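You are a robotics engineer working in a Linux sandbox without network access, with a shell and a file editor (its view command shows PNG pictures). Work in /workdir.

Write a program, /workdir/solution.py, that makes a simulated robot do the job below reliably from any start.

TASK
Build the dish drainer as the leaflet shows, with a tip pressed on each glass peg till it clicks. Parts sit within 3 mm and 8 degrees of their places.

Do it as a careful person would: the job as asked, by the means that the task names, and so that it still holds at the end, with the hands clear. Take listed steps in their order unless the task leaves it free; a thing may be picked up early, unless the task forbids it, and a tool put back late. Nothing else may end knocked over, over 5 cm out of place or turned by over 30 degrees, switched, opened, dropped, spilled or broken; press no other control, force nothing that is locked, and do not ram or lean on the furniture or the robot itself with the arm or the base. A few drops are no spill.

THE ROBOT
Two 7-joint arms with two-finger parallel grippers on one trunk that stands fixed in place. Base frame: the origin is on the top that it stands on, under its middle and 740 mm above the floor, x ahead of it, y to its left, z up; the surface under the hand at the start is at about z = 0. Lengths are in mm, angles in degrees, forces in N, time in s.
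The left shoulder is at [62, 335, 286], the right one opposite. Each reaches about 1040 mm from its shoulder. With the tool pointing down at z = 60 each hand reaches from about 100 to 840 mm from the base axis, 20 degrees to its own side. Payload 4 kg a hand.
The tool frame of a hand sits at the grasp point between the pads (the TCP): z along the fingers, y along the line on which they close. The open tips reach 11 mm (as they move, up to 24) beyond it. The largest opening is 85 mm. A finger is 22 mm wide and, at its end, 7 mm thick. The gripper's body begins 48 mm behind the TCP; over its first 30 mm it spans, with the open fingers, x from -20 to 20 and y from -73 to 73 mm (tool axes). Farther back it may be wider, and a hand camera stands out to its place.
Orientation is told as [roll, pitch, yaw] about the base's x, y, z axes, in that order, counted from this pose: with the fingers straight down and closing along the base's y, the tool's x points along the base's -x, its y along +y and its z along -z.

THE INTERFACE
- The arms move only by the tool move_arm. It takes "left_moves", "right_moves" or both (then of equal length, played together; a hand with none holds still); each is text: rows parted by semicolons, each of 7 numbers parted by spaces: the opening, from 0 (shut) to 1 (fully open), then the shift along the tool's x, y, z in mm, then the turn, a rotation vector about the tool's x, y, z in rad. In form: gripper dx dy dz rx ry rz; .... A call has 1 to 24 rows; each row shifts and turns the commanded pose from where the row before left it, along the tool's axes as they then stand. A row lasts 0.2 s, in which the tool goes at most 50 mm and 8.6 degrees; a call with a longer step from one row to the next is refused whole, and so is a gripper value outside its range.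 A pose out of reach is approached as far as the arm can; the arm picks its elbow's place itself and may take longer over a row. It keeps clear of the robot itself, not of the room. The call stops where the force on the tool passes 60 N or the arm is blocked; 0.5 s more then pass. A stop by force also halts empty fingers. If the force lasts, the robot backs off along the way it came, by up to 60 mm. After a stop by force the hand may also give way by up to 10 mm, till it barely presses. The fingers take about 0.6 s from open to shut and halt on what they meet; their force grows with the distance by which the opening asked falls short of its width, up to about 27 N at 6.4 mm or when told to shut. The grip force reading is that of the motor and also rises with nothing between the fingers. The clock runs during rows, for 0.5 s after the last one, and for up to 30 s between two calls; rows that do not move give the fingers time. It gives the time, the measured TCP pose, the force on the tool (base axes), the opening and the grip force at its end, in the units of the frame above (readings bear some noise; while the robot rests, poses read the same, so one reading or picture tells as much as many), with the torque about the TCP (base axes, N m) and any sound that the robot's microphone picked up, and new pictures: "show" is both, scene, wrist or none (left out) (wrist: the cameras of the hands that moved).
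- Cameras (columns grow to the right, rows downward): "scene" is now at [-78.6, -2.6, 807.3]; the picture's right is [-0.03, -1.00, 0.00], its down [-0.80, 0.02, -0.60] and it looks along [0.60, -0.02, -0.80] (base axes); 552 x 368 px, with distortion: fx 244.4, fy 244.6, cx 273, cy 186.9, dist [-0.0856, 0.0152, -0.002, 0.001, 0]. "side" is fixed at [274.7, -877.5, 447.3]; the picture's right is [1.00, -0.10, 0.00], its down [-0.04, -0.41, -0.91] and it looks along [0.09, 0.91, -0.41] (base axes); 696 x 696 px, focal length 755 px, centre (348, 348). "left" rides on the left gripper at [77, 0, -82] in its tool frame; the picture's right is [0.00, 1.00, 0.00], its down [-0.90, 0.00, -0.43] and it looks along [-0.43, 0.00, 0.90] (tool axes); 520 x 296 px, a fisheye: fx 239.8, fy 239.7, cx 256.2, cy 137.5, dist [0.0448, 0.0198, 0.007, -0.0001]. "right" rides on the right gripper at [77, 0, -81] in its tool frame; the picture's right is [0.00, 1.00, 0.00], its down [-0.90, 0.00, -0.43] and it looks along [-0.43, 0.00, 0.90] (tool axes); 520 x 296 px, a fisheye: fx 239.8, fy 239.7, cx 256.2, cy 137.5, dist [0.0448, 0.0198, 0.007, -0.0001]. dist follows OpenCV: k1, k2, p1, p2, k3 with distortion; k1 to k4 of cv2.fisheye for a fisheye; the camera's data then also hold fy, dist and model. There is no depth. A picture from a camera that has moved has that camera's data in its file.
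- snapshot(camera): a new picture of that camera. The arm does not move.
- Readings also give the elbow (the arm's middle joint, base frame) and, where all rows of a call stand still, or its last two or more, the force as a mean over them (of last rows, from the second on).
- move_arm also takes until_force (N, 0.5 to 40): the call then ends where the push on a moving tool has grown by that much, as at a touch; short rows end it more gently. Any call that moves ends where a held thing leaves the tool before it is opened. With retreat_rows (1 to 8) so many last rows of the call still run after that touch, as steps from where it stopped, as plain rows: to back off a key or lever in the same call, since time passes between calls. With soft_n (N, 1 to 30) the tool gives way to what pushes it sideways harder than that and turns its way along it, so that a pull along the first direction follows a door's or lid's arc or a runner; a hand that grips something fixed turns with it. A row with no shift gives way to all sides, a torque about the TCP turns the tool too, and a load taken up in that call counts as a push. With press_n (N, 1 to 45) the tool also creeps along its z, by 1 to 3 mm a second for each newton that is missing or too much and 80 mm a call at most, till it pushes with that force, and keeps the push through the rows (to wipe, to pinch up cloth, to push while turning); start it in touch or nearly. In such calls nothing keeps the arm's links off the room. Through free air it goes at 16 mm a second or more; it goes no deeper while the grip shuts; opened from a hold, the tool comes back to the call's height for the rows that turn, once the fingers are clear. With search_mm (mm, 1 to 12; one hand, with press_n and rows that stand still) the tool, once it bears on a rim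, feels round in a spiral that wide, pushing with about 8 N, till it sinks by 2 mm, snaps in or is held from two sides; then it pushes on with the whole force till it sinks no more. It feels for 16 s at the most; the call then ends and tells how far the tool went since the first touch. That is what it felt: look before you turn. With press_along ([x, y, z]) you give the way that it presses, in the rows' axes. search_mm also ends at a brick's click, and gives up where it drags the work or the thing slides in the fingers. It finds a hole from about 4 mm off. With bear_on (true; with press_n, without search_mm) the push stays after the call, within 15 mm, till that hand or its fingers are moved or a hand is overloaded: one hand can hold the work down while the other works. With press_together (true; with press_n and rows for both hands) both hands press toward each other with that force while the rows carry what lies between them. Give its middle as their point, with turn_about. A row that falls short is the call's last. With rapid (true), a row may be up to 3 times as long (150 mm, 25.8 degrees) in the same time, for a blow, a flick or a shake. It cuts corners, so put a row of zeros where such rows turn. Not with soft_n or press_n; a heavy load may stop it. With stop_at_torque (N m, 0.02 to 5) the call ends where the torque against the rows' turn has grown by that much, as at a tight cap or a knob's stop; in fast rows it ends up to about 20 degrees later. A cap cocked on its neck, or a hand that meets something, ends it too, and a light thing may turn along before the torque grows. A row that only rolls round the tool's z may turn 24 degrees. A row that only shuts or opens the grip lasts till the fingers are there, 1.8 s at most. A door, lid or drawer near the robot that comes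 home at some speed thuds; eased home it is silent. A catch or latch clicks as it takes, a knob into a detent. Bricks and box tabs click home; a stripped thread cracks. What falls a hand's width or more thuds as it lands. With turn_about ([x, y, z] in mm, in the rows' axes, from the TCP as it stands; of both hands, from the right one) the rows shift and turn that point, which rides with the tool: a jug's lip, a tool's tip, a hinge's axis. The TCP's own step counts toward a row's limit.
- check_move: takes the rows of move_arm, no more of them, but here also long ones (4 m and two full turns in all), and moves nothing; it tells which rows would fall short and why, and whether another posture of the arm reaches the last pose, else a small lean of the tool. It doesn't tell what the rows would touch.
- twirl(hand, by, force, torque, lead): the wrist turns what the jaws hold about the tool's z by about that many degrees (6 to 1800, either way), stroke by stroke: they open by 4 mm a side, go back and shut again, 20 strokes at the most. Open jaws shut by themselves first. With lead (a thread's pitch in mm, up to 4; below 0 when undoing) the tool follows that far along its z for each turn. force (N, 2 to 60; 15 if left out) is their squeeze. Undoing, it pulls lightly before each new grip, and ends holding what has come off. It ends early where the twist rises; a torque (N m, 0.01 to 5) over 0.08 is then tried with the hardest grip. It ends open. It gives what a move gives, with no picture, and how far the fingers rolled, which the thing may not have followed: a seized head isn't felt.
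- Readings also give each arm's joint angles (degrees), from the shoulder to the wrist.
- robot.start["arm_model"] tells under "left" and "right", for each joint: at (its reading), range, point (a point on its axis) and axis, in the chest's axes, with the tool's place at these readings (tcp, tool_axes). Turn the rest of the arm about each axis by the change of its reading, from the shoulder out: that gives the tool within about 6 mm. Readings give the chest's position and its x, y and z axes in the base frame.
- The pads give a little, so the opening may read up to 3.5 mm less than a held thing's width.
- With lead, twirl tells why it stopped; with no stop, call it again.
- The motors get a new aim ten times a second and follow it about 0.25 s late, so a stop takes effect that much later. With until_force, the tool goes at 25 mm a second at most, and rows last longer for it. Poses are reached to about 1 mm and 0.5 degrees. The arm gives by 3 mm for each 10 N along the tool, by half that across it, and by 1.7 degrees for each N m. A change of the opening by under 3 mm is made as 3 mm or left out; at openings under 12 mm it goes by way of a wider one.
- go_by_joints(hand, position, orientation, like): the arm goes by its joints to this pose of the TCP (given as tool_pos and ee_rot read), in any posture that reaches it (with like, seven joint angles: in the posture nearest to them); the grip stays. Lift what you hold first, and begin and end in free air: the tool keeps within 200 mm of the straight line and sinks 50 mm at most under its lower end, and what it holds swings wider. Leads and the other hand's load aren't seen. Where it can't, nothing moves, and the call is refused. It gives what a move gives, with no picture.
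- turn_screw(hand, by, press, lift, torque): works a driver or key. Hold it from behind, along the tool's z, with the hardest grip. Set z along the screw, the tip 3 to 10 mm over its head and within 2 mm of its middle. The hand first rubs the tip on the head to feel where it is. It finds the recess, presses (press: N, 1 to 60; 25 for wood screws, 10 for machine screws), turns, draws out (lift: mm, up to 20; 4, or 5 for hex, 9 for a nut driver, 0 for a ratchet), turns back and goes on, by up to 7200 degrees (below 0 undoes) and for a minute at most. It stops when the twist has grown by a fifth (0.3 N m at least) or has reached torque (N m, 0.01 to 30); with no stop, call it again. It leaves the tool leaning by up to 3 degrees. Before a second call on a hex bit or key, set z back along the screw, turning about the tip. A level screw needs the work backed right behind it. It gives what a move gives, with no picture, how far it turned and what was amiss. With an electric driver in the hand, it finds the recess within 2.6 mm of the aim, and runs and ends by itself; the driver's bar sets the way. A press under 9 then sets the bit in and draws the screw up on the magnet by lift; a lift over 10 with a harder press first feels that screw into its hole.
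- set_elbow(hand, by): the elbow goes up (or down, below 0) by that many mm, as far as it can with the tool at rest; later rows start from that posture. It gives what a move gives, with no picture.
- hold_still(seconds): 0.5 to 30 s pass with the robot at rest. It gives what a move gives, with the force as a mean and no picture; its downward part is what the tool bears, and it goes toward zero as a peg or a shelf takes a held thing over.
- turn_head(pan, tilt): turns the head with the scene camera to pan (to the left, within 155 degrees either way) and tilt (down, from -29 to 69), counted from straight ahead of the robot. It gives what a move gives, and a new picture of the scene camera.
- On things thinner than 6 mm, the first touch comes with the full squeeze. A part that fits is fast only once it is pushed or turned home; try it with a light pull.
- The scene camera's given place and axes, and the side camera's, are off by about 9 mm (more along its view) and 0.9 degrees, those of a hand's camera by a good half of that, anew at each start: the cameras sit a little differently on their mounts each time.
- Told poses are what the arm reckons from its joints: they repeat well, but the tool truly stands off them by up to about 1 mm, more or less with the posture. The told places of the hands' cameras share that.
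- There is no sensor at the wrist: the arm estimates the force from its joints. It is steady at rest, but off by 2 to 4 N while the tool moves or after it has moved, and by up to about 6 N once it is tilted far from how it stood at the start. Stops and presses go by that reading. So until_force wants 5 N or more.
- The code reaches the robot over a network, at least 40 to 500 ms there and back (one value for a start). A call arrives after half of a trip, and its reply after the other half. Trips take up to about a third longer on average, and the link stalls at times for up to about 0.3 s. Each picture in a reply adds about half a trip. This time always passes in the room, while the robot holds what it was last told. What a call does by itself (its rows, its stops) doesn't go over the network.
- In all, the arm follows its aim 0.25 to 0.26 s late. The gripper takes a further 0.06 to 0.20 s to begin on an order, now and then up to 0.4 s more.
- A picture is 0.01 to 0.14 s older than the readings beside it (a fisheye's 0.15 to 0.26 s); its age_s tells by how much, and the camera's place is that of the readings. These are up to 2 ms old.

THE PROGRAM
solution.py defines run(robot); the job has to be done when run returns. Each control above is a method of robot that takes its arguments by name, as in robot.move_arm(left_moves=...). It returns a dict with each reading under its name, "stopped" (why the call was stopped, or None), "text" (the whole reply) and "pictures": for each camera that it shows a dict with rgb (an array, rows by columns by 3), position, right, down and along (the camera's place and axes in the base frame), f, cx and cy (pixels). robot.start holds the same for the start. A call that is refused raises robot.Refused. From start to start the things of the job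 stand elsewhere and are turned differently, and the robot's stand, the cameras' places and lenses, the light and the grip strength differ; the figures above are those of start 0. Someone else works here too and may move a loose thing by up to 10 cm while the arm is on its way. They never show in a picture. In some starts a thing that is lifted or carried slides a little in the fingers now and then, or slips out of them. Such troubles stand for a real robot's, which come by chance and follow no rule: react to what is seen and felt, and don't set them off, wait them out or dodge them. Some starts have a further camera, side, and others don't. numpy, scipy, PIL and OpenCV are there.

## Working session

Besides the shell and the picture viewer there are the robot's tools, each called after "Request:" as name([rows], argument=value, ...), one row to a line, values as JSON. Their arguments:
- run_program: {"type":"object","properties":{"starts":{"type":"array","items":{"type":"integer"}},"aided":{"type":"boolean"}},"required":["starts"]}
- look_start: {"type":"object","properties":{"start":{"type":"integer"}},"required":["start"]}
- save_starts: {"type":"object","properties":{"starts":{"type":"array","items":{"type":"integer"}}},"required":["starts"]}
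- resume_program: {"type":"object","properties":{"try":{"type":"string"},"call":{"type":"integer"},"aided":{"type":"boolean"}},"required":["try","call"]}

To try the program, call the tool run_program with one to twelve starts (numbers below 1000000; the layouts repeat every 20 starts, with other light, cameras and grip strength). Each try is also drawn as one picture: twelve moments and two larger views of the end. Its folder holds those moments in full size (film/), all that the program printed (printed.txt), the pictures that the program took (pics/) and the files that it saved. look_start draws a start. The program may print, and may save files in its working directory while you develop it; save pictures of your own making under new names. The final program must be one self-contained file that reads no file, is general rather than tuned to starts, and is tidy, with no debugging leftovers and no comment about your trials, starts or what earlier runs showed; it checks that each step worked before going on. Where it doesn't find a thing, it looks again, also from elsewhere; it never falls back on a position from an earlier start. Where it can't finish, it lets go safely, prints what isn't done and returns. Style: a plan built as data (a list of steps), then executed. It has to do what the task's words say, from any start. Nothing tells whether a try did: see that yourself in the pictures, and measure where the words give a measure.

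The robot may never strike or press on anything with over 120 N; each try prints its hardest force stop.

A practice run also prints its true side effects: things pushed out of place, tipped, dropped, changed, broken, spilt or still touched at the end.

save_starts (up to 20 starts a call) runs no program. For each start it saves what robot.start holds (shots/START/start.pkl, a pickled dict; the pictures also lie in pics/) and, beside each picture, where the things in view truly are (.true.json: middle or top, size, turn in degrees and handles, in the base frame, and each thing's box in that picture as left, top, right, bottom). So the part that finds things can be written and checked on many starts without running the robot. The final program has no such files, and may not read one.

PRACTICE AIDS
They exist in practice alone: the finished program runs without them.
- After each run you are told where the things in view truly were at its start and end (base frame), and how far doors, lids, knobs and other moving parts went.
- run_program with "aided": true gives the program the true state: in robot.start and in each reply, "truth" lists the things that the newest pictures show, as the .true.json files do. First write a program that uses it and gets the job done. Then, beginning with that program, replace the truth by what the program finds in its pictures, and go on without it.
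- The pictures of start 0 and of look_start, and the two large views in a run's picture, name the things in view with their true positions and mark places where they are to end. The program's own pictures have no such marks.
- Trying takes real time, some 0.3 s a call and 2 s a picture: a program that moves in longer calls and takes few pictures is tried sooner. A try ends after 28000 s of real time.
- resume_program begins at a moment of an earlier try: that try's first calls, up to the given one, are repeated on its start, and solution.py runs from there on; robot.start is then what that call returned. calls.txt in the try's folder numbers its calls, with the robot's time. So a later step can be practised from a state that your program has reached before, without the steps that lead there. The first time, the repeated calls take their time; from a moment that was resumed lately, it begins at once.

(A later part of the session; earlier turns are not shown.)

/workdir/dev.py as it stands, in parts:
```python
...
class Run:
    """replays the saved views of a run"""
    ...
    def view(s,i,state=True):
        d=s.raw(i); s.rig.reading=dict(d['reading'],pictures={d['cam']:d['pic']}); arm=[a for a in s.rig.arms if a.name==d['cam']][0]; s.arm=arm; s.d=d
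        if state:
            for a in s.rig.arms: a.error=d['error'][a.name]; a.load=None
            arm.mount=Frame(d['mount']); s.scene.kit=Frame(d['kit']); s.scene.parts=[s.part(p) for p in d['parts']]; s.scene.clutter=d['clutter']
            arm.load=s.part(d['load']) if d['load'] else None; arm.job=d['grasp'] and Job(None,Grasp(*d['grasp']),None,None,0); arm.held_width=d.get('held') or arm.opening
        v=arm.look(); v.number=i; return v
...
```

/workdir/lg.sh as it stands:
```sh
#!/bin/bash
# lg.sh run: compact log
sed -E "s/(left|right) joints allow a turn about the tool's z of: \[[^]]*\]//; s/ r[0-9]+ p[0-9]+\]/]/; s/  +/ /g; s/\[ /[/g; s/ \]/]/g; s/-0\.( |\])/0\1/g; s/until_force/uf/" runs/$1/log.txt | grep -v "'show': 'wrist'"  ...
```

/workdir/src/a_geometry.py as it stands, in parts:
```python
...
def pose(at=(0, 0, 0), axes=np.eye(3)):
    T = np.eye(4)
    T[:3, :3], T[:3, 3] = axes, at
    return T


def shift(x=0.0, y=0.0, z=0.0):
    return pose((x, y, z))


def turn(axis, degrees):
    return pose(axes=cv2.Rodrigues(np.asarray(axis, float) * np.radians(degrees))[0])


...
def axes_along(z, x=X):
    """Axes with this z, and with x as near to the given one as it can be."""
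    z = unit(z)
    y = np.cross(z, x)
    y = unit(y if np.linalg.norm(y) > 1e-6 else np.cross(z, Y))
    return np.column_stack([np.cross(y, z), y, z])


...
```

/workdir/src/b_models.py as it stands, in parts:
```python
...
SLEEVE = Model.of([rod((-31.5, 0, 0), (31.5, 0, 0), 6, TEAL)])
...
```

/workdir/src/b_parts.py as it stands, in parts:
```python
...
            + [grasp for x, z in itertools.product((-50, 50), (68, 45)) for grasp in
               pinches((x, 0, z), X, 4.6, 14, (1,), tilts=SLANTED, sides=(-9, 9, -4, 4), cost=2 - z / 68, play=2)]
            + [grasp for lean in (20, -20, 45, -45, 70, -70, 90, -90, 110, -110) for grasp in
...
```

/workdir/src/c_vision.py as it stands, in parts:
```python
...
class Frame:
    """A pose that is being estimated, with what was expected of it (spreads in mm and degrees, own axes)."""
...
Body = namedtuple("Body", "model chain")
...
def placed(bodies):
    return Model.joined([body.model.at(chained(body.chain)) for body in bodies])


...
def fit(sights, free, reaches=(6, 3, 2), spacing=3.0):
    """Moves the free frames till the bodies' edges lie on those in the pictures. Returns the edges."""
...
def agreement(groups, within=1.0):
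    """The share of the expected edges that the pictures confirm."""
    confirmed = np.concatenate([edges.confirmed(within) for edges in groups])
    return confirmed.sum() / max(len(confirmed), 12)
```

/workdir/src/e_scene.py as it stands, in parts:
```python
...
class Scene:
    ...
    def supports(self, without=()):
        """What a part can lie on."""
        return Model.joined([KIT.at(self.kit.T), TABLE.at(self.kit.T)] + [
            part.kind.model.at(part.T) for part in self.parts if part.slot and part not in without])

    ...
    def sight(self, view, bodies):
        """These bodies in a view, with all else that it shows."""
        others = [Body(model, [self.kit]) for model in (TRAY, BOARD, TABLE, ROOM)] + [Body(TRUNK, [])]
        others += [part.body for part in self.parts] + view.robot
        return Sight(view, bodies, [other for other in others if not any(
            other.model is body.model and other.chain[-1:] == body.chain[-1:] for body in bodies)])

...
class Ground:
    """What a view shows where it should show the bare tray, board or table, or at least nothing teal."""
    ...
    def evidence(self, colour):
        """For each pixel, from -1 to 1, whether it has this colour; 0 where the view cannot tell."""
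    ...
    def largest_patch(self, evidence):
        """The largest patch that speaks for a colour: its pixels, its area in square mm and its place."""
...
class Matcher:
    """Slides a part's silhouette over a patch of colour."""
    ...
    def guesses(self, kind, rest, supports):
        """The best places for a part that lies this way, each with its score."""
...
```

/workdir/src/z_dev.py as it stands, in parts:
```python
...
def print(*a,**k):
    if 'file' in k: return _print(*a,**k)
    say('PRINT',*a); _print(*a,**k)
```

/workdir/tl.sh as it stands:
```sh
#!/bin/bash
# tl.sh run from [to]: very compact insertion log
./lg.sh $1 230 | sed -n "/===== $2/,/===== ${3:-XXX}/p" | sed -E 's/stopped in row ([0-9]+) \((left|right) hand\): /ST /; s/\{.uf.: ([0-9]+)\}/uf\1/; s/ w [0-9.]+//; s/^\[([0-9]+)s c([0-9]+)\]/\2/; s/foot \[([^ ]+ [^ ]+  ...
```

View /workdir/v/m.png

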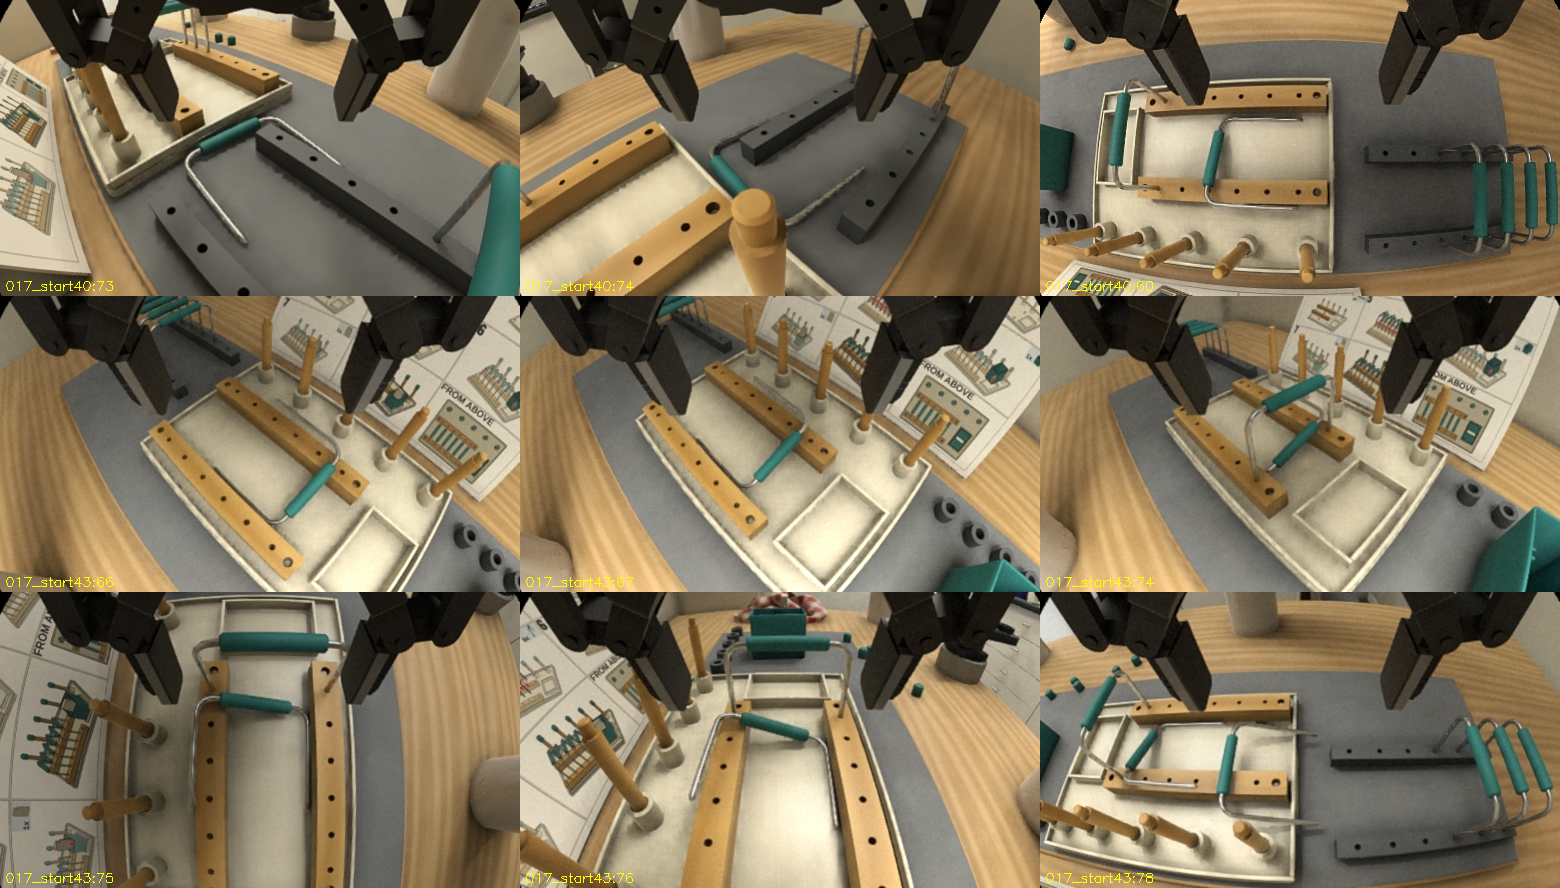

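```bash
cd /workdir && export OMP_NUM_THREADS=1 OPENBLAS_NUM_THREADS=1; cat > t39.py <<'EOF'
from dev import *
R=Run('017_start43'); ims=[]
for i in (66,67,74,75,76):
    v=R.view(i); sc=R.scene; kind=HOOP; sc.parts=[p for p in sc.parts if p.kind is not kind or p.standing]
    g=Ground(v,placed(sc.sight(v,[]).others)); ev=g.evidence(kind.colour); patch,area,spot=g.largest_patch(ev); m=Matcher(g,ev,patch); sup=sc.supports()
    gs=sorted([x for rest in kind.rests for x in m.guesses(kind,rest,sup)],key=lambda x:-x[0])
    for s,T in gs[:1]:
      for tilt in (0,-22,22):
        S=T@shift(z=92); S=pose(S[:3,3],axes_along(Z,S[:3,0]))@turn(Y,tilt)
        sl=Frame(S,20,(0.1,20,20)); a=sl.T.copy()
        e=fit([sc.sight(v,[Body(SLEEVE,[sl])])],[sl],(10,6,3,2),2.0)
        print(i,round(s),round(ev[patch].sum()),a[:3,3].round(),a[:3,0].round(2),'->',sl.T[:3,3].round(),sl.T[:3,0].round(2),round(agreement(e),2),round(agreement(e,.4),2))
EOF
python3 t39.py;  ./tl.sh 017_start43 "hoop 2" "hoop 3" | sed -n '/g58/,/does not go in/p' | cut -c1-250 | head -16
```

```text
66 724 627 [380. 238.  27.] [1.   0.02 0.  ] -> [371. 236.  41.] [0.99 0.   0.17] 1.0 0.79
66 724 627 [380. 238.  27.] [0.93 0.02 0.37] -> [372. 236.  38.] [ 0.93 -0.02  0.37] 1.0 0.76
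66 724 627 [380. 238.  27.] [ 0.93  0.02 -0.37] -> [372. 236.  36.] [ 1.    0.03 -0.04] 0.94 0.64
67 642 550 [376. 241.  27.] [-0.99 -0.11  0.  ] -> [372. 236.  39.] [-0.98 -0.04 -0.2 ] 1.0 0.75
67 642 550 [376. 241.  27.] [-0.92 -0.1   0.37] -> [372. 237.  38.] [-0.98 -0.05 -0.18] 1.0 0.76
67 642 550 [376. 241.  27.] [-0.92 -0.1  -0.37] -> [372. 237.  38.] [-0.91  0.05 -0.42] 0.99 0.83
74 513 451 [376. 247.  27.] [-0.98 -0.22  0.  ] -> [370. 238.  37.] [-0.96 -0.01 -0.29] 1.0 0.86
74 513 451 [376. 247.  27.] [-0.91 -0.2   0.37] -> [380. 241.  37.] [-0.98 -0.21 -0.01] 0.82 0.75
74 513 451 [376. 247.  27.] [-0.91 -0.2  -0.37] -> [359. 239.  33.] [-0.82  0.17 -0.54] 0.85 0.69
75 899 830 [369. 232.  27.] [-0.99  0.15  0.  ] -> [369. 235.  36.] [-0.94  0.02 -0.34] 0.99 0.9
75 899 830 [369. 232.  27.] [-0.92  0.14  0.37] -> [370. 235.  36.] [-0.99  0.15  0.03] 0.92 0.82
75 899 830 [369. 232.  27.] [-0.92  0.14 -0.37] -> [369. 235.  36.] [-0.94  0.02 -0.35] 0.99 0.87
76 455 693 [370. 249.  51.] [ 0.88 -0.48  0.  ] -> [369. 233.  37.] [ 0.96 -0.12  0.26] 0.99 0.89
76 455 693 [370. 249.  51.] [ 0.81 -0.45  0.37] -> [369. 234.  38.] [ 0.95 -0.06  0.31] 1.0 0.89
76 455 693 [370. 249.  51.] [ 0.81 -0.45 -0.37] -> [368. 231.  35.] [ 0.93 -0.37  0.04] 0.94 0.76
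453 job 4.3s hoop[390.6, 391.7, 36.6] tilt74 yaw-2 d253 L0.83 left g58 cost3.75 pick tilt19 cam-91 place tilt55 cam-90
457 view 86 (3.8s)
461 taken L[0. -0.2 0.1 ry0.] | [36.1 184.1 101.] F-1.5 | [0.4 0. 35.3] F-0.2
465 align 87 L[-0.4 0.2 1.4 ry0.4] ok 0.71 TRUE[0.8 1.1 -1.9] | uf7 [0.2 -0.4 29.9] F-1.1
467 align 88 L[-0.4 -0.2 0.8 ry0.2] ok 0.79 TRUE[0.5 1.9 -2.5] | uf7 [0.4 0.6 25.] F-1. | uf7 [0.4 0. 18.2] F0.9 ST F | uf9 [0.7 0 18.2] F1.8 ST F
471 align 89 L[0.3 -0.1 0.1 ry-0.9] ok 0.76 TRUE[0.5 1.2 -2.6] | uf12 [1.4 -0.3 19.3] F2.3 ST F
473 align 90 L[0.8 0. -0.1 ry-0.9] ok 0.73 TRUE[0.3 1.8 -2.6] | [1.3 0.5 26.4] F-2.4
475 align 91 L[-0.2 -0.2 0. ry0.3] ok 0.77 TRUE[0.4 1.2 -3.] | uf7 [-3.3 0.6 25.2] F-1.5 | uf7 [-3.6 0.2 18.7] F1.8 ST F
477 gauge [2.2 0.9 -2.6] | [-4.6 1.5 26.8] F-0.7
479 align 92 L[-1.7 -0.8 1.4 ry-0.6] ok 0.76 TRUE[0.8 1.5 -2.5] | uf7 [0.4 0.5 24.8] F2.3 | uf7 [0.4 -0.5 19.5] F3.8 ST F | uf9 [0.4 -0.5 19.4] F2.6 ST F
483 align 93 L[0.6 -0.2 -0.4 ry-0.8] ok 0.73 TRUE[0.5 0.6 -1.4] | uf12 [0.6 -0.7 19.7] F2.2 ST F
485 align 94 L[0.5 -0.2 0.2 ry-0.8] ok 0.70 TRUE[0.1 0.6 -1.8] | [1.1 0.4 26.1] F0.5
487 align 95 L[0. -0.2 -0.2 ry-0.3] ok 0.65 TRUE[0.7 1.3 -2.1] | uf7 [0.4 1.1 25.4] F0.4 | uf7 [0.4 0.6 20.4] F1.8 ST F | [-0.5 0.4 26.3] F-0.5
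491 align 96 L[-0.2 0 0.4 ry-0.4] ok 0.72 TRUE[0.6 1.5 -2.6] | uf7 [0.1 -1.5 25.] F0.5 | uf7 [0.3 -1.4 19.1] F2.9 ST F | uf9 [0.6 -1.4 19.] F3.2 ST F
495 align 97 L[0.8 0.3 -0.4 ry-1.2] ok 0.76 TRUE[0.4 1.5 -1.9] | uf12 [0.7 -0.7 20.1] F2.9 ST F
497 align 98 L[0.9 -0.2 -0.1 ry-1.4] ok 0.71 TRUE[-0.3 1.1 -2.2] | [0.5 0.6 26.9] F0.6
```

```bash
cd /workdir && cp -r src bak/src_h && wc -l src/*.py && cat mk.sh && cat ed.py && cat src/a_geometry.py
```

```text
   216 src/a_geometry.py
   103 src/b_models.py
    90 src/b_parts.py
    16 src/b_plan.py
   192 src/c_vision.py
   231 src/d_arm.py
   501 src/e_scene.py
   186 src/f_paths.py
   191 src/g_looking.py
    97 src/h_choosing.py
   241 src/i_handling.py
   139 src/j_job.py
   105 src/z_dev.py
  2308 total
#!/bin/bash
# mk.sh [extra files]: builds solution.py with the development hooks
cd /workdir; for f in src/[a-y]_*.py; do cat $f; echo; echo; done > solution.py; cat src/z_dev.py "$@" >> solution.py; python3 -c "
import time;t=time.time();exec(compile(open('solution.py').read(),'s','exec'));_print('ok',round(time.time()-t,2),[(k.name,len(k.grasps),len(k.hull),len(k.skin)) for k in KINDS])"
import sys
def sub(f,a,b,n=1):
    p='/workdir/src/'+f; s=open(p).read(); assert s.count(a)==n,(f,a[:60],s.count(a)); open(p,'w').write(s.replace(a,b))
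def block(f,start,end,new):
    "replaces from the text start up to (not including) the text end; end None: to the end of the file"
    p='/workdir/src/'+f; s=open(p).read(); assert s.count(start)==1,(f,start,s.count(start)); i=s.index(start); j=len(s) if end is None else s.index(end,i+1); open(p,'w').write(s[:i]+new+s[j:])
import itertools
from collections import namedtuple

import cv2
import numpy as np
from scipy.optimize import linprog
from scipy.spatial.transform import Rotation

# ---------------------------------------------------------------- poses (4 x 4, mm)

X, Y, Z = np.eye(3)


def unit(v):
    v = np.asarray(v, float)
    return v / (np.linalg.norm(v, axis=-1, keepdims=True) + 1e-12)


def pose(at=(0, 0, 0), axes=np.eye(3)):
    T = np.eye(4)
    T[:3, :3], T[:3, 3] = axes, at
    return T


def shift(x=0.0, y=0.0, z=0.0):
    return pose((x, y, z))


def turn(axis, degrees):
    return pose(axes=cv2.Rodrigues(np.asarray(axis, float) * np.radians(degrees))[0])


def inverse(T):
    return pose(-T[:3, :3].T @ T[:3, 3], T[:3, :3].T)


def carry(T, points):
    return np.asarray(points, float) @ T[:3, :3].T + T[:3, 3]


def twist_of(T):
    """A pose as six numbers: its shift and its rotation vector."""
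    return np.r_[T[:3, 3], Rotation.from_matrix(T[:3, :3]).as_rotvec()]


def from_twist(v):
    return pose(v[:3], cv2.Rodrigues(np.array(v[3:], float))[0])


def gap_between(A, B):
    """Distance in mm and angle in degrees between two poses."""
    v = twist_of(inverse(A) @ B)
    return np.linalg.norm(v[:3]), np.degrees(np.linalg.norm(v[3:]))


def axes_along(z, x=X):
    """Axes with this z, and with x as near to the given one as it can be."""
    z = unit(z)
    y = np.cross(z, x)
    y = unit(y if np.linalg.norm(y) > 1e-6 else np.cross(z, Y))
    return np.column_stack([np.cross(y, z), y, z])


# ---------------------------------------------------------------- solid models

BOX, ROD, BALL, DISC = range(4)
Solid = namedtuple("Solid", "kind centre axes half colour")


def box(xs, ys, zs, colour):
    span = np.array([xs, ys, zs], float)
    return Solid(BOX, span.mean(1), np.eye(3), abs(span[:, 1] - span[:, 0]) / 2, colour)


def rod(start, end, radius, colour):
    start, end = np.array(start, float), np.array(end, float)
    half = (radius, radius, np.linalg.norm(end - start) / 2)
    return Solid(ROD, (start + end) / 2, axes_along(end - start), half, colour)


def post(x, y, zs, radius, colour):
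    return rod((x, y, zs[0]), (x, y, zs[1]), radius, colour)


def ball(centre, half, colour):
    return Solid(BALL, centre, np.eye(3), half, colour)


def mouth(centre, normal, radius, colour):
    """The dark opening of a hole, as a disc just over its face."""
    return Solid(DISC, np.add(centre, 0.03 * unit(normal)), axes_along(normal), (radius, radius, 0.01), colour)


def fence(x, y, half_x, half_y, wall, zs, colour, radius=0.0):
    """Four walls round a rectangle, given by its outer size and the outer radius of its corners."""
    long, short = half_x - radius, half_y - max(radius, wall)
    solids = ([box((x - long, x + long), (y + s * (half_y - wall), y + s * half_y), zs, colour) for s in (-1, 1)]
              + [box((x + s * (half_x - wall), x + s * half_x), (y - short, y + short), zs, colour) for s in (-1, 1)])
    for degrees in np.arange(22.5, 360, 45) if radius else ():
        axes = turn(Z, degrees)[:3, :3]
        centre = (x, y, np.mean(zs)) + np.sign(axes[:, 0]) * (long, short, 0) + (0.96 * radius - wall / 2) * axes[:, 0]
        solids.append(Solid(BOX, centre, axes, (wall / 2, 0.39 * radius, np.ptp(zs) / 2), colour))
    return solids


class Model:
    """A set of convex solids that can be moved, joined, looked at and measured against."""

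    def __init__(self, kind, centre, axes, half, colour):
        self.kind, self.centre, self.axes, self.half, self.colour = kind, centre, axes, half, colour

    @classmethod
    def of(cls, solids):
        return cls(*(np.array(column) for column in zip(*solids)))

    @classmethod
    def joined(cls, models):
        return cls(*(np.concatenate(column) for column in zip(*(m.columns() for m in models))))

    def columns(self):
        return self.kind, self.centre, self.axes, self.half, self.colour

    def only(self, chosen):
        return Model(*(column[chosen] for column in self.columns()))

    def at(self, T):
        return Model(self.kind, carry(T, self.centre), T[:3, :3] @ self.axes, self.half, self.colour)

    def cast(self, eye, rays):
        """For each ray from the eye: distance to the first solid, its index (or -1) and its normal there."""
        to = self.centre - eye
        along = rays @ to.T
        reach = (self.half ** 2).sum(1)
        i, j = np.nonzero(((to ** 2).sum(1) - along ** 2 < reach) & (along > -np.sqrt(reach)))
        o = (np.einsum("nab,na->nb", self.axes, -to) / self.half)[j]
        d = np.einsum("nab,na->nb", self.axes[j], rays[i]) / self.half[j] + 1e-12
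        kind = self.kind[j][:, None]
        curved = (kind == BALL) | ((kind != BOX) & (np.arange(3) < 2))
        near = np.where(curved, -np.inf, (-np.sign(d) - o) / d)
        far = np.where(curved, np.inf, (np.sign(d) - o) / d)
        a, b, c = (d * d * curved).sum(1) + 1e-18, (o * d * curved).sum(1), (o * o * curved).sum(1) - 1
        root = np.sqrt(np.maximum(b * b - a * c, 0))
        enter = np.maximum(near.max(1), (-b - root) / a)
        hit = np.nonzero((enter < np.minimum(far.min(1), (-b + root) / a)) & (enter > 0))[0]
        hit = hit[np.argsort(-enter[hit])]
        spot = o[hit] + d[hit] * enter[hit, None]
        flat = near[hit] >= enter[hit, None]
        facing = np.where(flat.any(1, keepdims=True), flat, curved[hit]) * spot / self.half[j[hit]]
        distance, index, normal = np.full(len(rays), np.inf), np.full(len(rays), -1), np.zeros((len(rays), 3))
        distance[i[hit]], index[i[hit]] = enter[hit], j[hit]
        normal[i[hit]] = unit(np.einsum("nab,nb->na", self.axes[j[hit]], facing))
        return distance, index, normal

    def outline(self, eye, spacing):
        """Points and tangents along the solids' edges and, as the eye sees them, their silhouettes."""
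        points, tangents = [], []
        for kind, centre, axes, half in zip(self.kind, self.centre, self.axes, self.half):
            step = spacing * np.linalg.norm(centre - eye)
            seen_from = axes.T @ (eye - centre) / half
            curves = []

            def line(middle, k):
                n = max(1, int(2 * half[k] / step))
                curves.append((middle + np.outer((np.arange(n) + 0.5) * 2 / n - 1, np.eye(3)[k]),
                               np.tile(np.eye(3)[k], (n, 1))))

            def ring(middle, u, v):
                n = 4 * max(3, int(1.6 * half[0] / step))
                angle = (np.arange(n)[:, None] + 0.5) * 2 * np.pi / n
                curves.append((middle + np.cos(angle) * u + np.sin(angle) * v, np.cos(angle) * v - np.sin(angle) * u))

            if kind == BOX:
                for k, s, t in itertools.product(range(3), (-1, 1), (-1, 1)):
                    if s * seen_from[(k + 1) % 3] > 1 or t * seen_from[(k + 2) % 3] > 1:
                        line(np.roll([0.0, s, t], k), k)
            elif kind == BALL:
                far = max(np.linalg.norm(seen_from), 1.01)
                u, v, w = axes_along(seen_from).T
                ring(w / far, *(np.sqrt(1 - 1 / far ** 2) * np.array([u, v])))
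            else:
                ring(Z, X, Y)
                far = np.linalg.norm(seen_from[:2])
                if kind == ROD:
                    ring(-Z, X, Y)
                    for s in (-1, 1) if far > 1 else ():
                        angle = np.arctan2(seen_from[1], seen_from[0]) + s * np.arccos(1 / far)
                        line(np.array([np.cos(angle), np.sin(angle), 0]), 2)
            for p, t in curves:
                points.append(centre + (p * half) @ axes.T)
                tangents.append((t * half) @ axes.T)
        return np.vstack(points), unit(np.vstack(tangents))

    def clearance(self, points):
        """Distance of each point from the nearest solid, below zero inside."""
        q = abs(np.einsum("nab,pna->pnb", self.axes, points[:, None] - self.centre))
        round_ = self.kind != BOX
        q[:, round_, 0] = np.hypot(q[:, round_, 0], q[:, round_, 1])
        q[:, round_, 1] = -1e3
        q -= self.half
        return (np.linalg.norm(np.maximum(q, 0), axis=2) + np.minimum(q.max(2), 0)).min(1)


def ball_gap(balls, solids):
    """The least room between balls (x, y, z, radius) and a model."""
    low, high = balls[:, :3].min(0), balls[:, :3].max(0)
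    size = np.einsum("nab,nb->na", abs(solids.axes), solids.half) + 110
    near = solids.only(((solids.centre + size > low) & (solids.centre - size < high)).all(1))
    return (near.clearance(balls[:, :3]) - balls[:, 3]).min() if len(near.kind) else 60.0


def balls_at(T, balls):
    return np.column_stack([carry(T, balls[:, :3]), balls[:, 3]])


def as_solids(balls):
    return Model.of([ball(b[:3], (b[3],) * 3, UNKNOWN) for b in balls if b[3] > 8])
```

```bash
cd /workdir && cat src/b_models.py src/b_parts.py src/b_plan.py
```

```text
# ---------------------------------------------------------------- the kit, the room and the hands

CREAM, MAT, SLATE, WOOD = (222, 220, 208), (116, 119, 131), (72, 72, 78), (178, 140, 96)
TEAL, DEEP_TEAL, BAMBOO, STEEL = (42, 138, 134), (22, 78, 78), (205, 155, 80), (150, 145, 140)
HOLE, SHADE, BLACK, RED = (45, 38, 30), (95, 94, 86), (32, 31, 30), (170, 50, 45)
UNKNOWN = (np.nan,) * 3

# The kit's frame lies on the table under the tray's middle, x toward the leaflet.
MAT_TOP, TRAY_FLOOR, SOCKET_TOP, PIN_TOP, FENCE_TOP = 11.0, 21.0, 42.0, 35.0, 34.4
BOARD_X, BOARD_Y, TRAY_X, TRAY_Y = (-174, 118), (-418, 418), 108, 156
SOCKETS = [(78, 64 * k) for k in (2, 1, 0, -1, -2)]
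RAIL_XS, RAIL_Y, PIN_SPAN = (20, -80), 42, 96
POT_XY = (-30, -112)
HOOP_HOLES = [31 * (k - 2.5) for k in range(6)]
PEG_STANDS = [(77.5, -200 - 47 * k) for k in range(5)]
HOOP_STANDS = [(29.5, 212 + 34 * k) for k in range(6)]
DIVIDER_STAND = (-27.5, -345)

UNFENCED_TRAY = Model.of(
    [box((-TRAY_X, TRAY_X), (-TRAY_Y, TRAY_Y), (MAT_TOP, TRAY_FLOOR), CREAM)]
    + fence(0, 0, TRAY_X, TRAY_Y, 3.7, (TRAY_FLOOR, 28.3), CREAM)
    + [post(x, y, (TRAY_FLOOR, SOCKET_TOP), 10.7, CREAM) for x, y in SOCKETS]
    + [mouth((x, y, SOCKET_TOP), Z, 6.1, SHADE) for x, y in SOCKETS]
    + [post(x, RAIL_Y + s * PIN_SPAN, (TRAY_FLOOR, PIN_TOP), 3.7, CREAM) for x in RAIL_XS for s in (-1, 1)])
TRAY = Model.joined([UNFENCED_TRAY, Model.of(fence(*POT_XY, 48.85, 31.85, 3.2, (TRAY_FLOOR, FENCE_TOP), CREAM))])
BOARD = Model.of(
    [box(BOARD_X, BOARD_Y, (0, MAT_TOP - 1), WOOD),
     box(np.add(BOARD_X, (2, -2)), np.add(BOARD_Y, (2, -2)), (MAT_TOP - 1, MAT_TOP), MAT)]
    + [post(x, y, (MAT_TOP, 29), 12.6, SLATE) for x, y in PEG_STANDS]
    + [box((x - 9, x + 9), (194, 402), (MAT_TOP, 31), SLATE) for x in (-20.5, 79.5)]
    + [box(DIVIDER_STAND[0] + s * np.array([2.4, 12]), DIVIDER_STAND[1] + np.array([-25.6, 25.6]), (MAT_TOP, 31), SLATE)
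       for s in (-1, 1)])
KIT = Model.joined([TRAY, BOARD])
TABLE_X, TABLE_Y = (-430, 360), (-720, 720)
TABLE = Model.of([box(TABLE_X, TABLE_Y, (-40, 0), WOOD)])
ROOM = Model.joined([
    Model.of([box((365, 600), (-1500, 1500), (-40, 1500), UNKNOWN),
              box((-1500, 600), (725, 900), (-40, 1500), UNKNOWN),
              box((-50, 600), (-1500, -740), (-40, 700), UNKNOWN),
              box((325, 400), (-218, 218), (0, 245), UNKNOWN), box((200, 330), (-218, 218), (0, 55), UNKNOWN)]),
    Model.of([box((0, 318), (-218, 218), (-12, 0), UNKNOWN)]).at(shift(149) @ turn(Y, -54))])
TRUNK = Model.of([post(0, 0, (0, 85), 50, UNKNOWN), box((-90, 72), (-28, 28), (60, 114), UNKNOWN),
                  rod((0, 0, 100), (-130, 0, 700), 25, UNKNOWN), ball((-110, 0, 790), (70, 70, 70), UNKNOWN)])

FULL_OPENING = 85.0


def finger_end(opening):
    """How far the fingers reach beyond the TCP at this opening."""
    return 24.0 - 57.15 + np.sqrt(57.15 ** 2 - (opening / 2 - 5.3) ** 2)


def finger_model(opening):
    """The two pads as the hand's camera sees them."""
    end, y = finger_end(opening), opening / 2
    return Model.of([box((-10.8, 8.7), (s * y, s * (y + 7.6)), (end - 37, end), BLACK) for s in (-1, 1)])


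def hand_mask(opening):
    """What else of the hand hides things from a camera."""
    end, y = finger_end(opening), opening / 2
    return Model.of([box((-21, 21), (-62, 62), (-140, -52), UNKNOWN)]
                    + [box((-8, 8), (s * (y + 7), s * (y + 16)), (end - 45, end - 7), UNKNOWN) for s in (-1, 1)]
                    + [box((-21, 21), (s * max(y - 6, 4), s * (y + 42)), (-60, end - 39), UNKNOWN) for s in (-1, 1)])


def hand_balls(opening):
    """The hand as rows of x, y, z, radius in the tool's frame: the fingers, and the rest."""
    end, y = finger_end(opening), opening / 2
    finger = ([(x, y + 3.6, end - z, 3.6) for x in (-7.4, 0, 7.4) for z in (3.6, 10, 18, 26, 34)]
              + [(x, y + out, end, 0) for x in (-11, 11) for out in (0, 7.2)]
              + [(0, y + 7, end - 11, 5), (0, y + 8, end - 19, 6), (0, y + 9, end - 28, 6.5)])
    link = ([(x, y + 13, end - 47, 11) for x in (-7, 7)]
            + [(0, y + 22, end - 52, 12), (0, 21 + 0.6 * y, -58, 19), (0, 36 + 0.5 * y, -62, 16),
               (0, 49 + 0.12 * y, -66 - 0.5 * y, 14), (0, 30, -92, 20)])
    body = ([(0, 0, -68, 20), (0, 0, -105, 40), (0, 0, -140, 41), (0, 0, -180, 42), (0, 0, -220, 44), (0, 0, -260, 46),
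             (88, 0, -94, 21), (60, 0, -108, 12), (-48, 0, -100, 19), (-48, 0, -124, 19)]
            + [(56, side, -164, 24) for side in (-28, 0, 28)])
    mirror = (1, -1, 1, 1)
    return np.vstack([finger, np.multiply(finger, mirror)]), np.vstack([link, np.multiply(link, mirror), body])


# ---------------------------------------------------------------- the parts, each upright with its foot at z = 0

HOOP_BAR = 92
SLEEVE = Model.of([rod((-31.5, 0, 0), (31.5, 0, 0), 6, TEAL)])
HOOP_WIRE = [(50, 0, 0), (50, 0, 80), (46.5, 0, 88.5), (38, 0, HOOP_BAR), (31.5, 0, HOOP_BAR)]
HOOP_SIDE = Model.of([rod(start, end, 2.3, STEEL) for start, end in zip(HOOP_WIRE, HOOP_WIRE[1:])])
PEG_MODEL = Model.of([post(0, 0, (0, 88.4), 5.85, BAMBOO), post(0, 0, (88.4, 97.6), 3.9, BAMBOO)])
TIP_MODEL = Model.of([post(0, 0, (0, 15), 8.4, TEAL), ball((0, 0, 15), (8.39, 8.39, 5.3), TEAL),
                      mouth((0, 0, 0), -Z, 4.2, (8, 25, 25))])
RAIL_MODEL = Model.of([box((-12.1, 12.1), (-106, 106), (0, 22), BAMBOO)]
                      + [mouth((0, y, 22), Z, 2.45, HOLE) for y in HOOP_HOLES]
                      + [mouth((0, s * PIN_SPAN, z), n, 3.9, HOLE) for s in (-1, 1) for z, n in ((22, Z), (0, -Z))])
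HOOP_MODEL = Model.joined([SLEEVE.at(shift(z=HOOP_BAR)), HOOP_SIDE, HOOP_SIDE.at(turn(Z, 180))])
POT_MODEL = Model.of(fence(0, 0, 45, 28, 2.5, (0, 77.6), TEAL, 6)
                     + fence(0, 0, 42.5, 25.5, 0.2, (4, 77.4), DEEP_TEAL, 3.5)
                     + [box((-42.5, 42.5), (-25.5, 25.5), zs, colour)
                        for zs, colour in (((0, 1), TEAL), ((1, 4), np.multiply(DEEP_TEAL, 0.7)))]
                     + [box((s * 2.65, s * 4.75), (t * 25.5, t * 21.1), zs, colour) for s in (-1, 1) for t in (-1, 1)
                        for zs, colour in (((4, 75.9), DEEP_TEAL), ((75.9, 76), TEAL))])
DIVIDER_MODEL = Model.of([box((-5.85, 5.85), (-17.6, 17.6), (76, 94), CREAM),
                          box((-1.85, 1.85), (-24.2, 24.2), (0, 76), CREAM)])
# ---------------------------------------------------------------- how each part can lie and be held

# T: the tool in the part's frame; play: degrees by which the part may stand askew about the tool's x.
Grasp = namedtuple("Grasp", "T width opening cost play")
STEEP = (0, 15, -15, 30, -30, 45, -45)
SLANTED = (45, -45, 55, -55)
CROSSWISE = (90, -90, 70, -70, 110, -110)
OVERTURNED = (135, -135)


def pinches(point, closing, width, spare, pasts, tilts=STEEP, sides=(0,), approach=-Z, cost=0.0, play=0.4):
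    """Grasps with this point between the pads, the fingers' ends so far past it and their middle beside it."""
    grasps = []
    for tilt, past, side in itertools.product(tilts, pasts, sides):
        z = carry(turn(closing, tilt), approach)
        T = pose(point, np.column_stack([np.cross(closing, z), closing, z])) @ shift(side, 0, past - finger_end(width))
        price = cost + 0.02 * min(abs(tilt), 60) + 0.02 * abs(side) + 0.5 * (1 - (past + 1) / (max(pasts) + 1))
        grasps.append(Grasp(T, width, min(width + spare, FULL_OPENING), price, play))
    return grasps


def thinned(points, cell):
    return points[np.unique(np.round(points / cell), axis=0, return_index=True)[1]]


def edge_points(model):
    return thinned(np.vstack([model.outline(1e4 * eye, 5e-4)[0] for eye in (*np.eye(3), *-np.eye(3))]), 1.5)


class Kind:
    """A sort of part. Its rests are the ways it can lie, the handiest first; it may be set down in the first few."""

    def __init__(self, name, count, model, colour, turns, rests, handy, grasps):
        self.name, self.count, self.model, self.colour = name, count, model, colour
        self.symmetries = [turn(Z, 360 * k / turns) for k in range(turns)]
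        self.round = turns > 2
        self.hull, self.tinted = edge_points(model), edge_points(model.only((model.colour == colour).all(1)))
        self.middle = (self.hull.min(0) + self.hull.max(0)) / 2
        self.foot = self.hull[self.hull[:, 2] < 1]
        self.size = np.linalg.norm(np.ptp(self.hull, axis=0))
        self.skin = np.pad(thinned(self.hull, 14), ((0, 0), (0, 1)), constant_values=3)
        self.rests = [rest @ shift(*-self.middle) for rest in rests]
        self.handy = self.rests[:handy]
        self.grasps = [grasp for grasp in sorted(grasps, key=lambda grasp: grasp.cost)
                       if ball_gap(balls_at(grasp.T, hand_balls(grasp.width)[1]), model) > 0]

    def nearest(self, T, like):
        """Of the poses that look the same as this one, the nearest to another."""
        if self.round:
            return pose(T[:3, 3], axes_along(T[:3, 2], like[:3, 0]))
        return min((T @ symmetry for symmetry in self.symmetries), key=lambda S: gap_between(S, like)[1])


UPRIGHT, UPSIDE_DOWN = np.eye(4), turn(Y, 180)

PEG = Kind("glass peg", 5, PEG_MODEL, BAMBOO, 12, [UPRIGHT, turn(Y, 90)], 2,
           pinches((0, 0, 70), Y, 11.7, 16, (28, 20, 12), tilts=(0, 15, -15, 30, -30))
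           + pinches((0, 0, 65), Y, 11.7, 16, (3,), tilts=SLANTED, sides=(-8, 8))
           + pinches((0, 0, 50), Y, 11.7, 16, (3,), tilts=CROSSWISE[:2]))
TIP = Kind("peg tip", 5, TIP_MODEL, TEAL, 12, [UPRIGHT, turn(Y, 90), UPSIDE_DOWN], 3,
           pinches((0, 0, 8), Y, 16.8, 14, (5.5, 3, 1), tilts=(0, 15, -15, 30, -30))
           + pinches((0, 0, 12.5), Y, 16.8, 14, (2, 0.5), tilts=SLANTED, sides=(-2.9, 2.9))
           + pinches((0, 0, 5), Y, 16.8, 14, (2,), tilts=OVERTURNED, sides=(-4.5, 4.5))
           + pinches((0, 0, 8), Y, 16.8, 14, (4,), tilts=CROSSWISE + (180, 160, -160))
           + pinches((0, 0, 9), Y, 16.8, 7, (3,), tilts=STEEP[:5] + (90, -90, 180), sides=(0, -5, 5), cost=0.8)
           + pinches((0, 0, 12.5), Y, 16.8, 7, (1.5,), tilts=SLANTED[:2], sides=(-2.9, 2.9), cost=0.8)
           + [grasp for closing in (Z, -Z)
              for grasp in pinches((0, 0, 10.1), closing, 20.3, 8, (5,), (0,), (0, -5, 5), approach=X, cost=2.2)])
RAIL = Kind("bamboo rail", 2, RAIL_MODEL, BAMBOO, 2, [UPRIGHT, turn(X, 90), turn(Y, 90), UPSIDE_DOWN], 2,
            [grasp for y in (-15, 15, 45, -45, 75, -75)
             for grasp in pinches((0, y, 12), X, 24.2, 10, (7, 3, 0), cost=0.01 * abs(y + 15))]
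            + [grasp for closing, approach, width in ((X, Z, 24.2), (Z, X, 22), (-Z, X, 22)) for y in (-55, 55)
               for grasp in pinches((0, y, 11), closing, width, 14, (2,), SLANTED, approach=approach, cost=1)])
HOOP = Kind("plate hoop", 6, HOOP_MODEL, TEAL, 2, [turn(X, 90), UPRIGHT], 1,
            pinches((0, 0, HOOP_BAR), Y, 12, 8, (8, 5), tilts=(0, -15, -30), play=2.5)
            + pinches((0, 0, HOOP_BAR), Y, 12, 8, (8,), tilts=(15, 30), cost=1, play=2.5)
            + [grasp for x, z in itertools.product((-50, 50), (68, 45)) for grasp in
               pinches((x, 0, z), X, 4.6, 14, (1,), tilts=SLANTED, sides=(-9, 9, -4, 4), cost=2 - z / 68, play=2)]
            + [grasp for lean in (20, -20, 45, -45, 70, -70, 90, -90, 110, -110) for grasp in
               pinches((0, 0, HOOP_BAR), carry(turn(X, lean), Y), 12, 10, (4,), tilts=(0, 20, -20),
                       approach=carry(turn(X, lean), -Z), cost=1, play=2.5)])
POT = Kind("cutlery pot", 1, POT_MODEL, TEAL, 2, [UPRIGHT, turn(X, 90), turn(Y, 90), UPSIDE_DOWN], 3,
           pinches((0, 0, 64), Y, 56, 16, (12, 5), tilts=STEEP + OVERTURNED)
           + [grasp for s in (-1, 1) for grasp in pinches((s * 43.75, 0, 70), X, 2.5, 16, (8, 4), cost=1.2)])
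DIVIDER = Kind("pot divider", 1, DIVIDER_MODEL, CREAM, 2, [turn(Y, 90), turn(X, 90), UPRIGHT], 2,
               pinches((0, 0, 86), X, 11.7, 14, (7, 4), tilts=STEEP + SLANTED[2:])
               + pinches((0, 0, 86), Y, 35.2, 12, (3, 1), tilts=STEEP + SLANTED[2:], sides=(0, -8, 8), cost=1)
               + pinches((0, 0, 40), Y, 48.4, 12, (1,), tilts=CROSSWISE[:2], cost=1)
               + pinches((0, 0, 40), X, 3.7, 14, (5,), tilts=CROSSWISE[:2], cost=1))
KINDS = [PEG, TIP, RAIL, HOOP, POT, DIVIDER]
# ---------------------------------------------------------------- the plan, in the leaflet's order

# place: the part's pose in the kit's frame; depth: how far it goes in; hosts: the steps whose parts take it.
Slot = namedtuple("Slot", "name kind place depth hosts clicks", defaults=((), False))

SEATED, STAND_DEPTH = 2.5, 19
STANDS = {PEG: PEG_STANDS, HOOP: HOOP_STANDS, DIVIDER: [DIVIDER_STAND]}
PLAN = (
    [Slot(f"peg {k + 1}", PEG, shift(x, y, TRAY_FLOOR), 21) for k, (x, y) in enumerate(SOCKETS)]
    + [Slot(f"tip {k + 1}", TIP, shift(x, y, TRAY_FLOOR + 88.4), 9.2, (f"peg {k + 1}",), clicks=True)
       for k, (x, y) in enumerate(SOCKETS)]
    + [Slot(f"rail {k + 1}", RAIL, shift(x, RAIL_Y, TRAY_FLOOR), 14) for k, x in enumerate(RAIL_XS)]
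    + [Slot(f"hoop {k + 1}", HOOP, shift(np.mean(RAIL_XS), RAIL_Y + y, TRAY_FLOOR), 22, ("rail 1", "rail 2"))
       for k, y in enumerate(HOOP_HOLES)]
    + [Slot("pot", POT, shift(*POT_XY, TRAY_FLOOR), 13.4),
       Slot("divider", DIVIDER, shift(*POT_XY, TRAY_FLOOR + 4), 72, ("pot",))])
```

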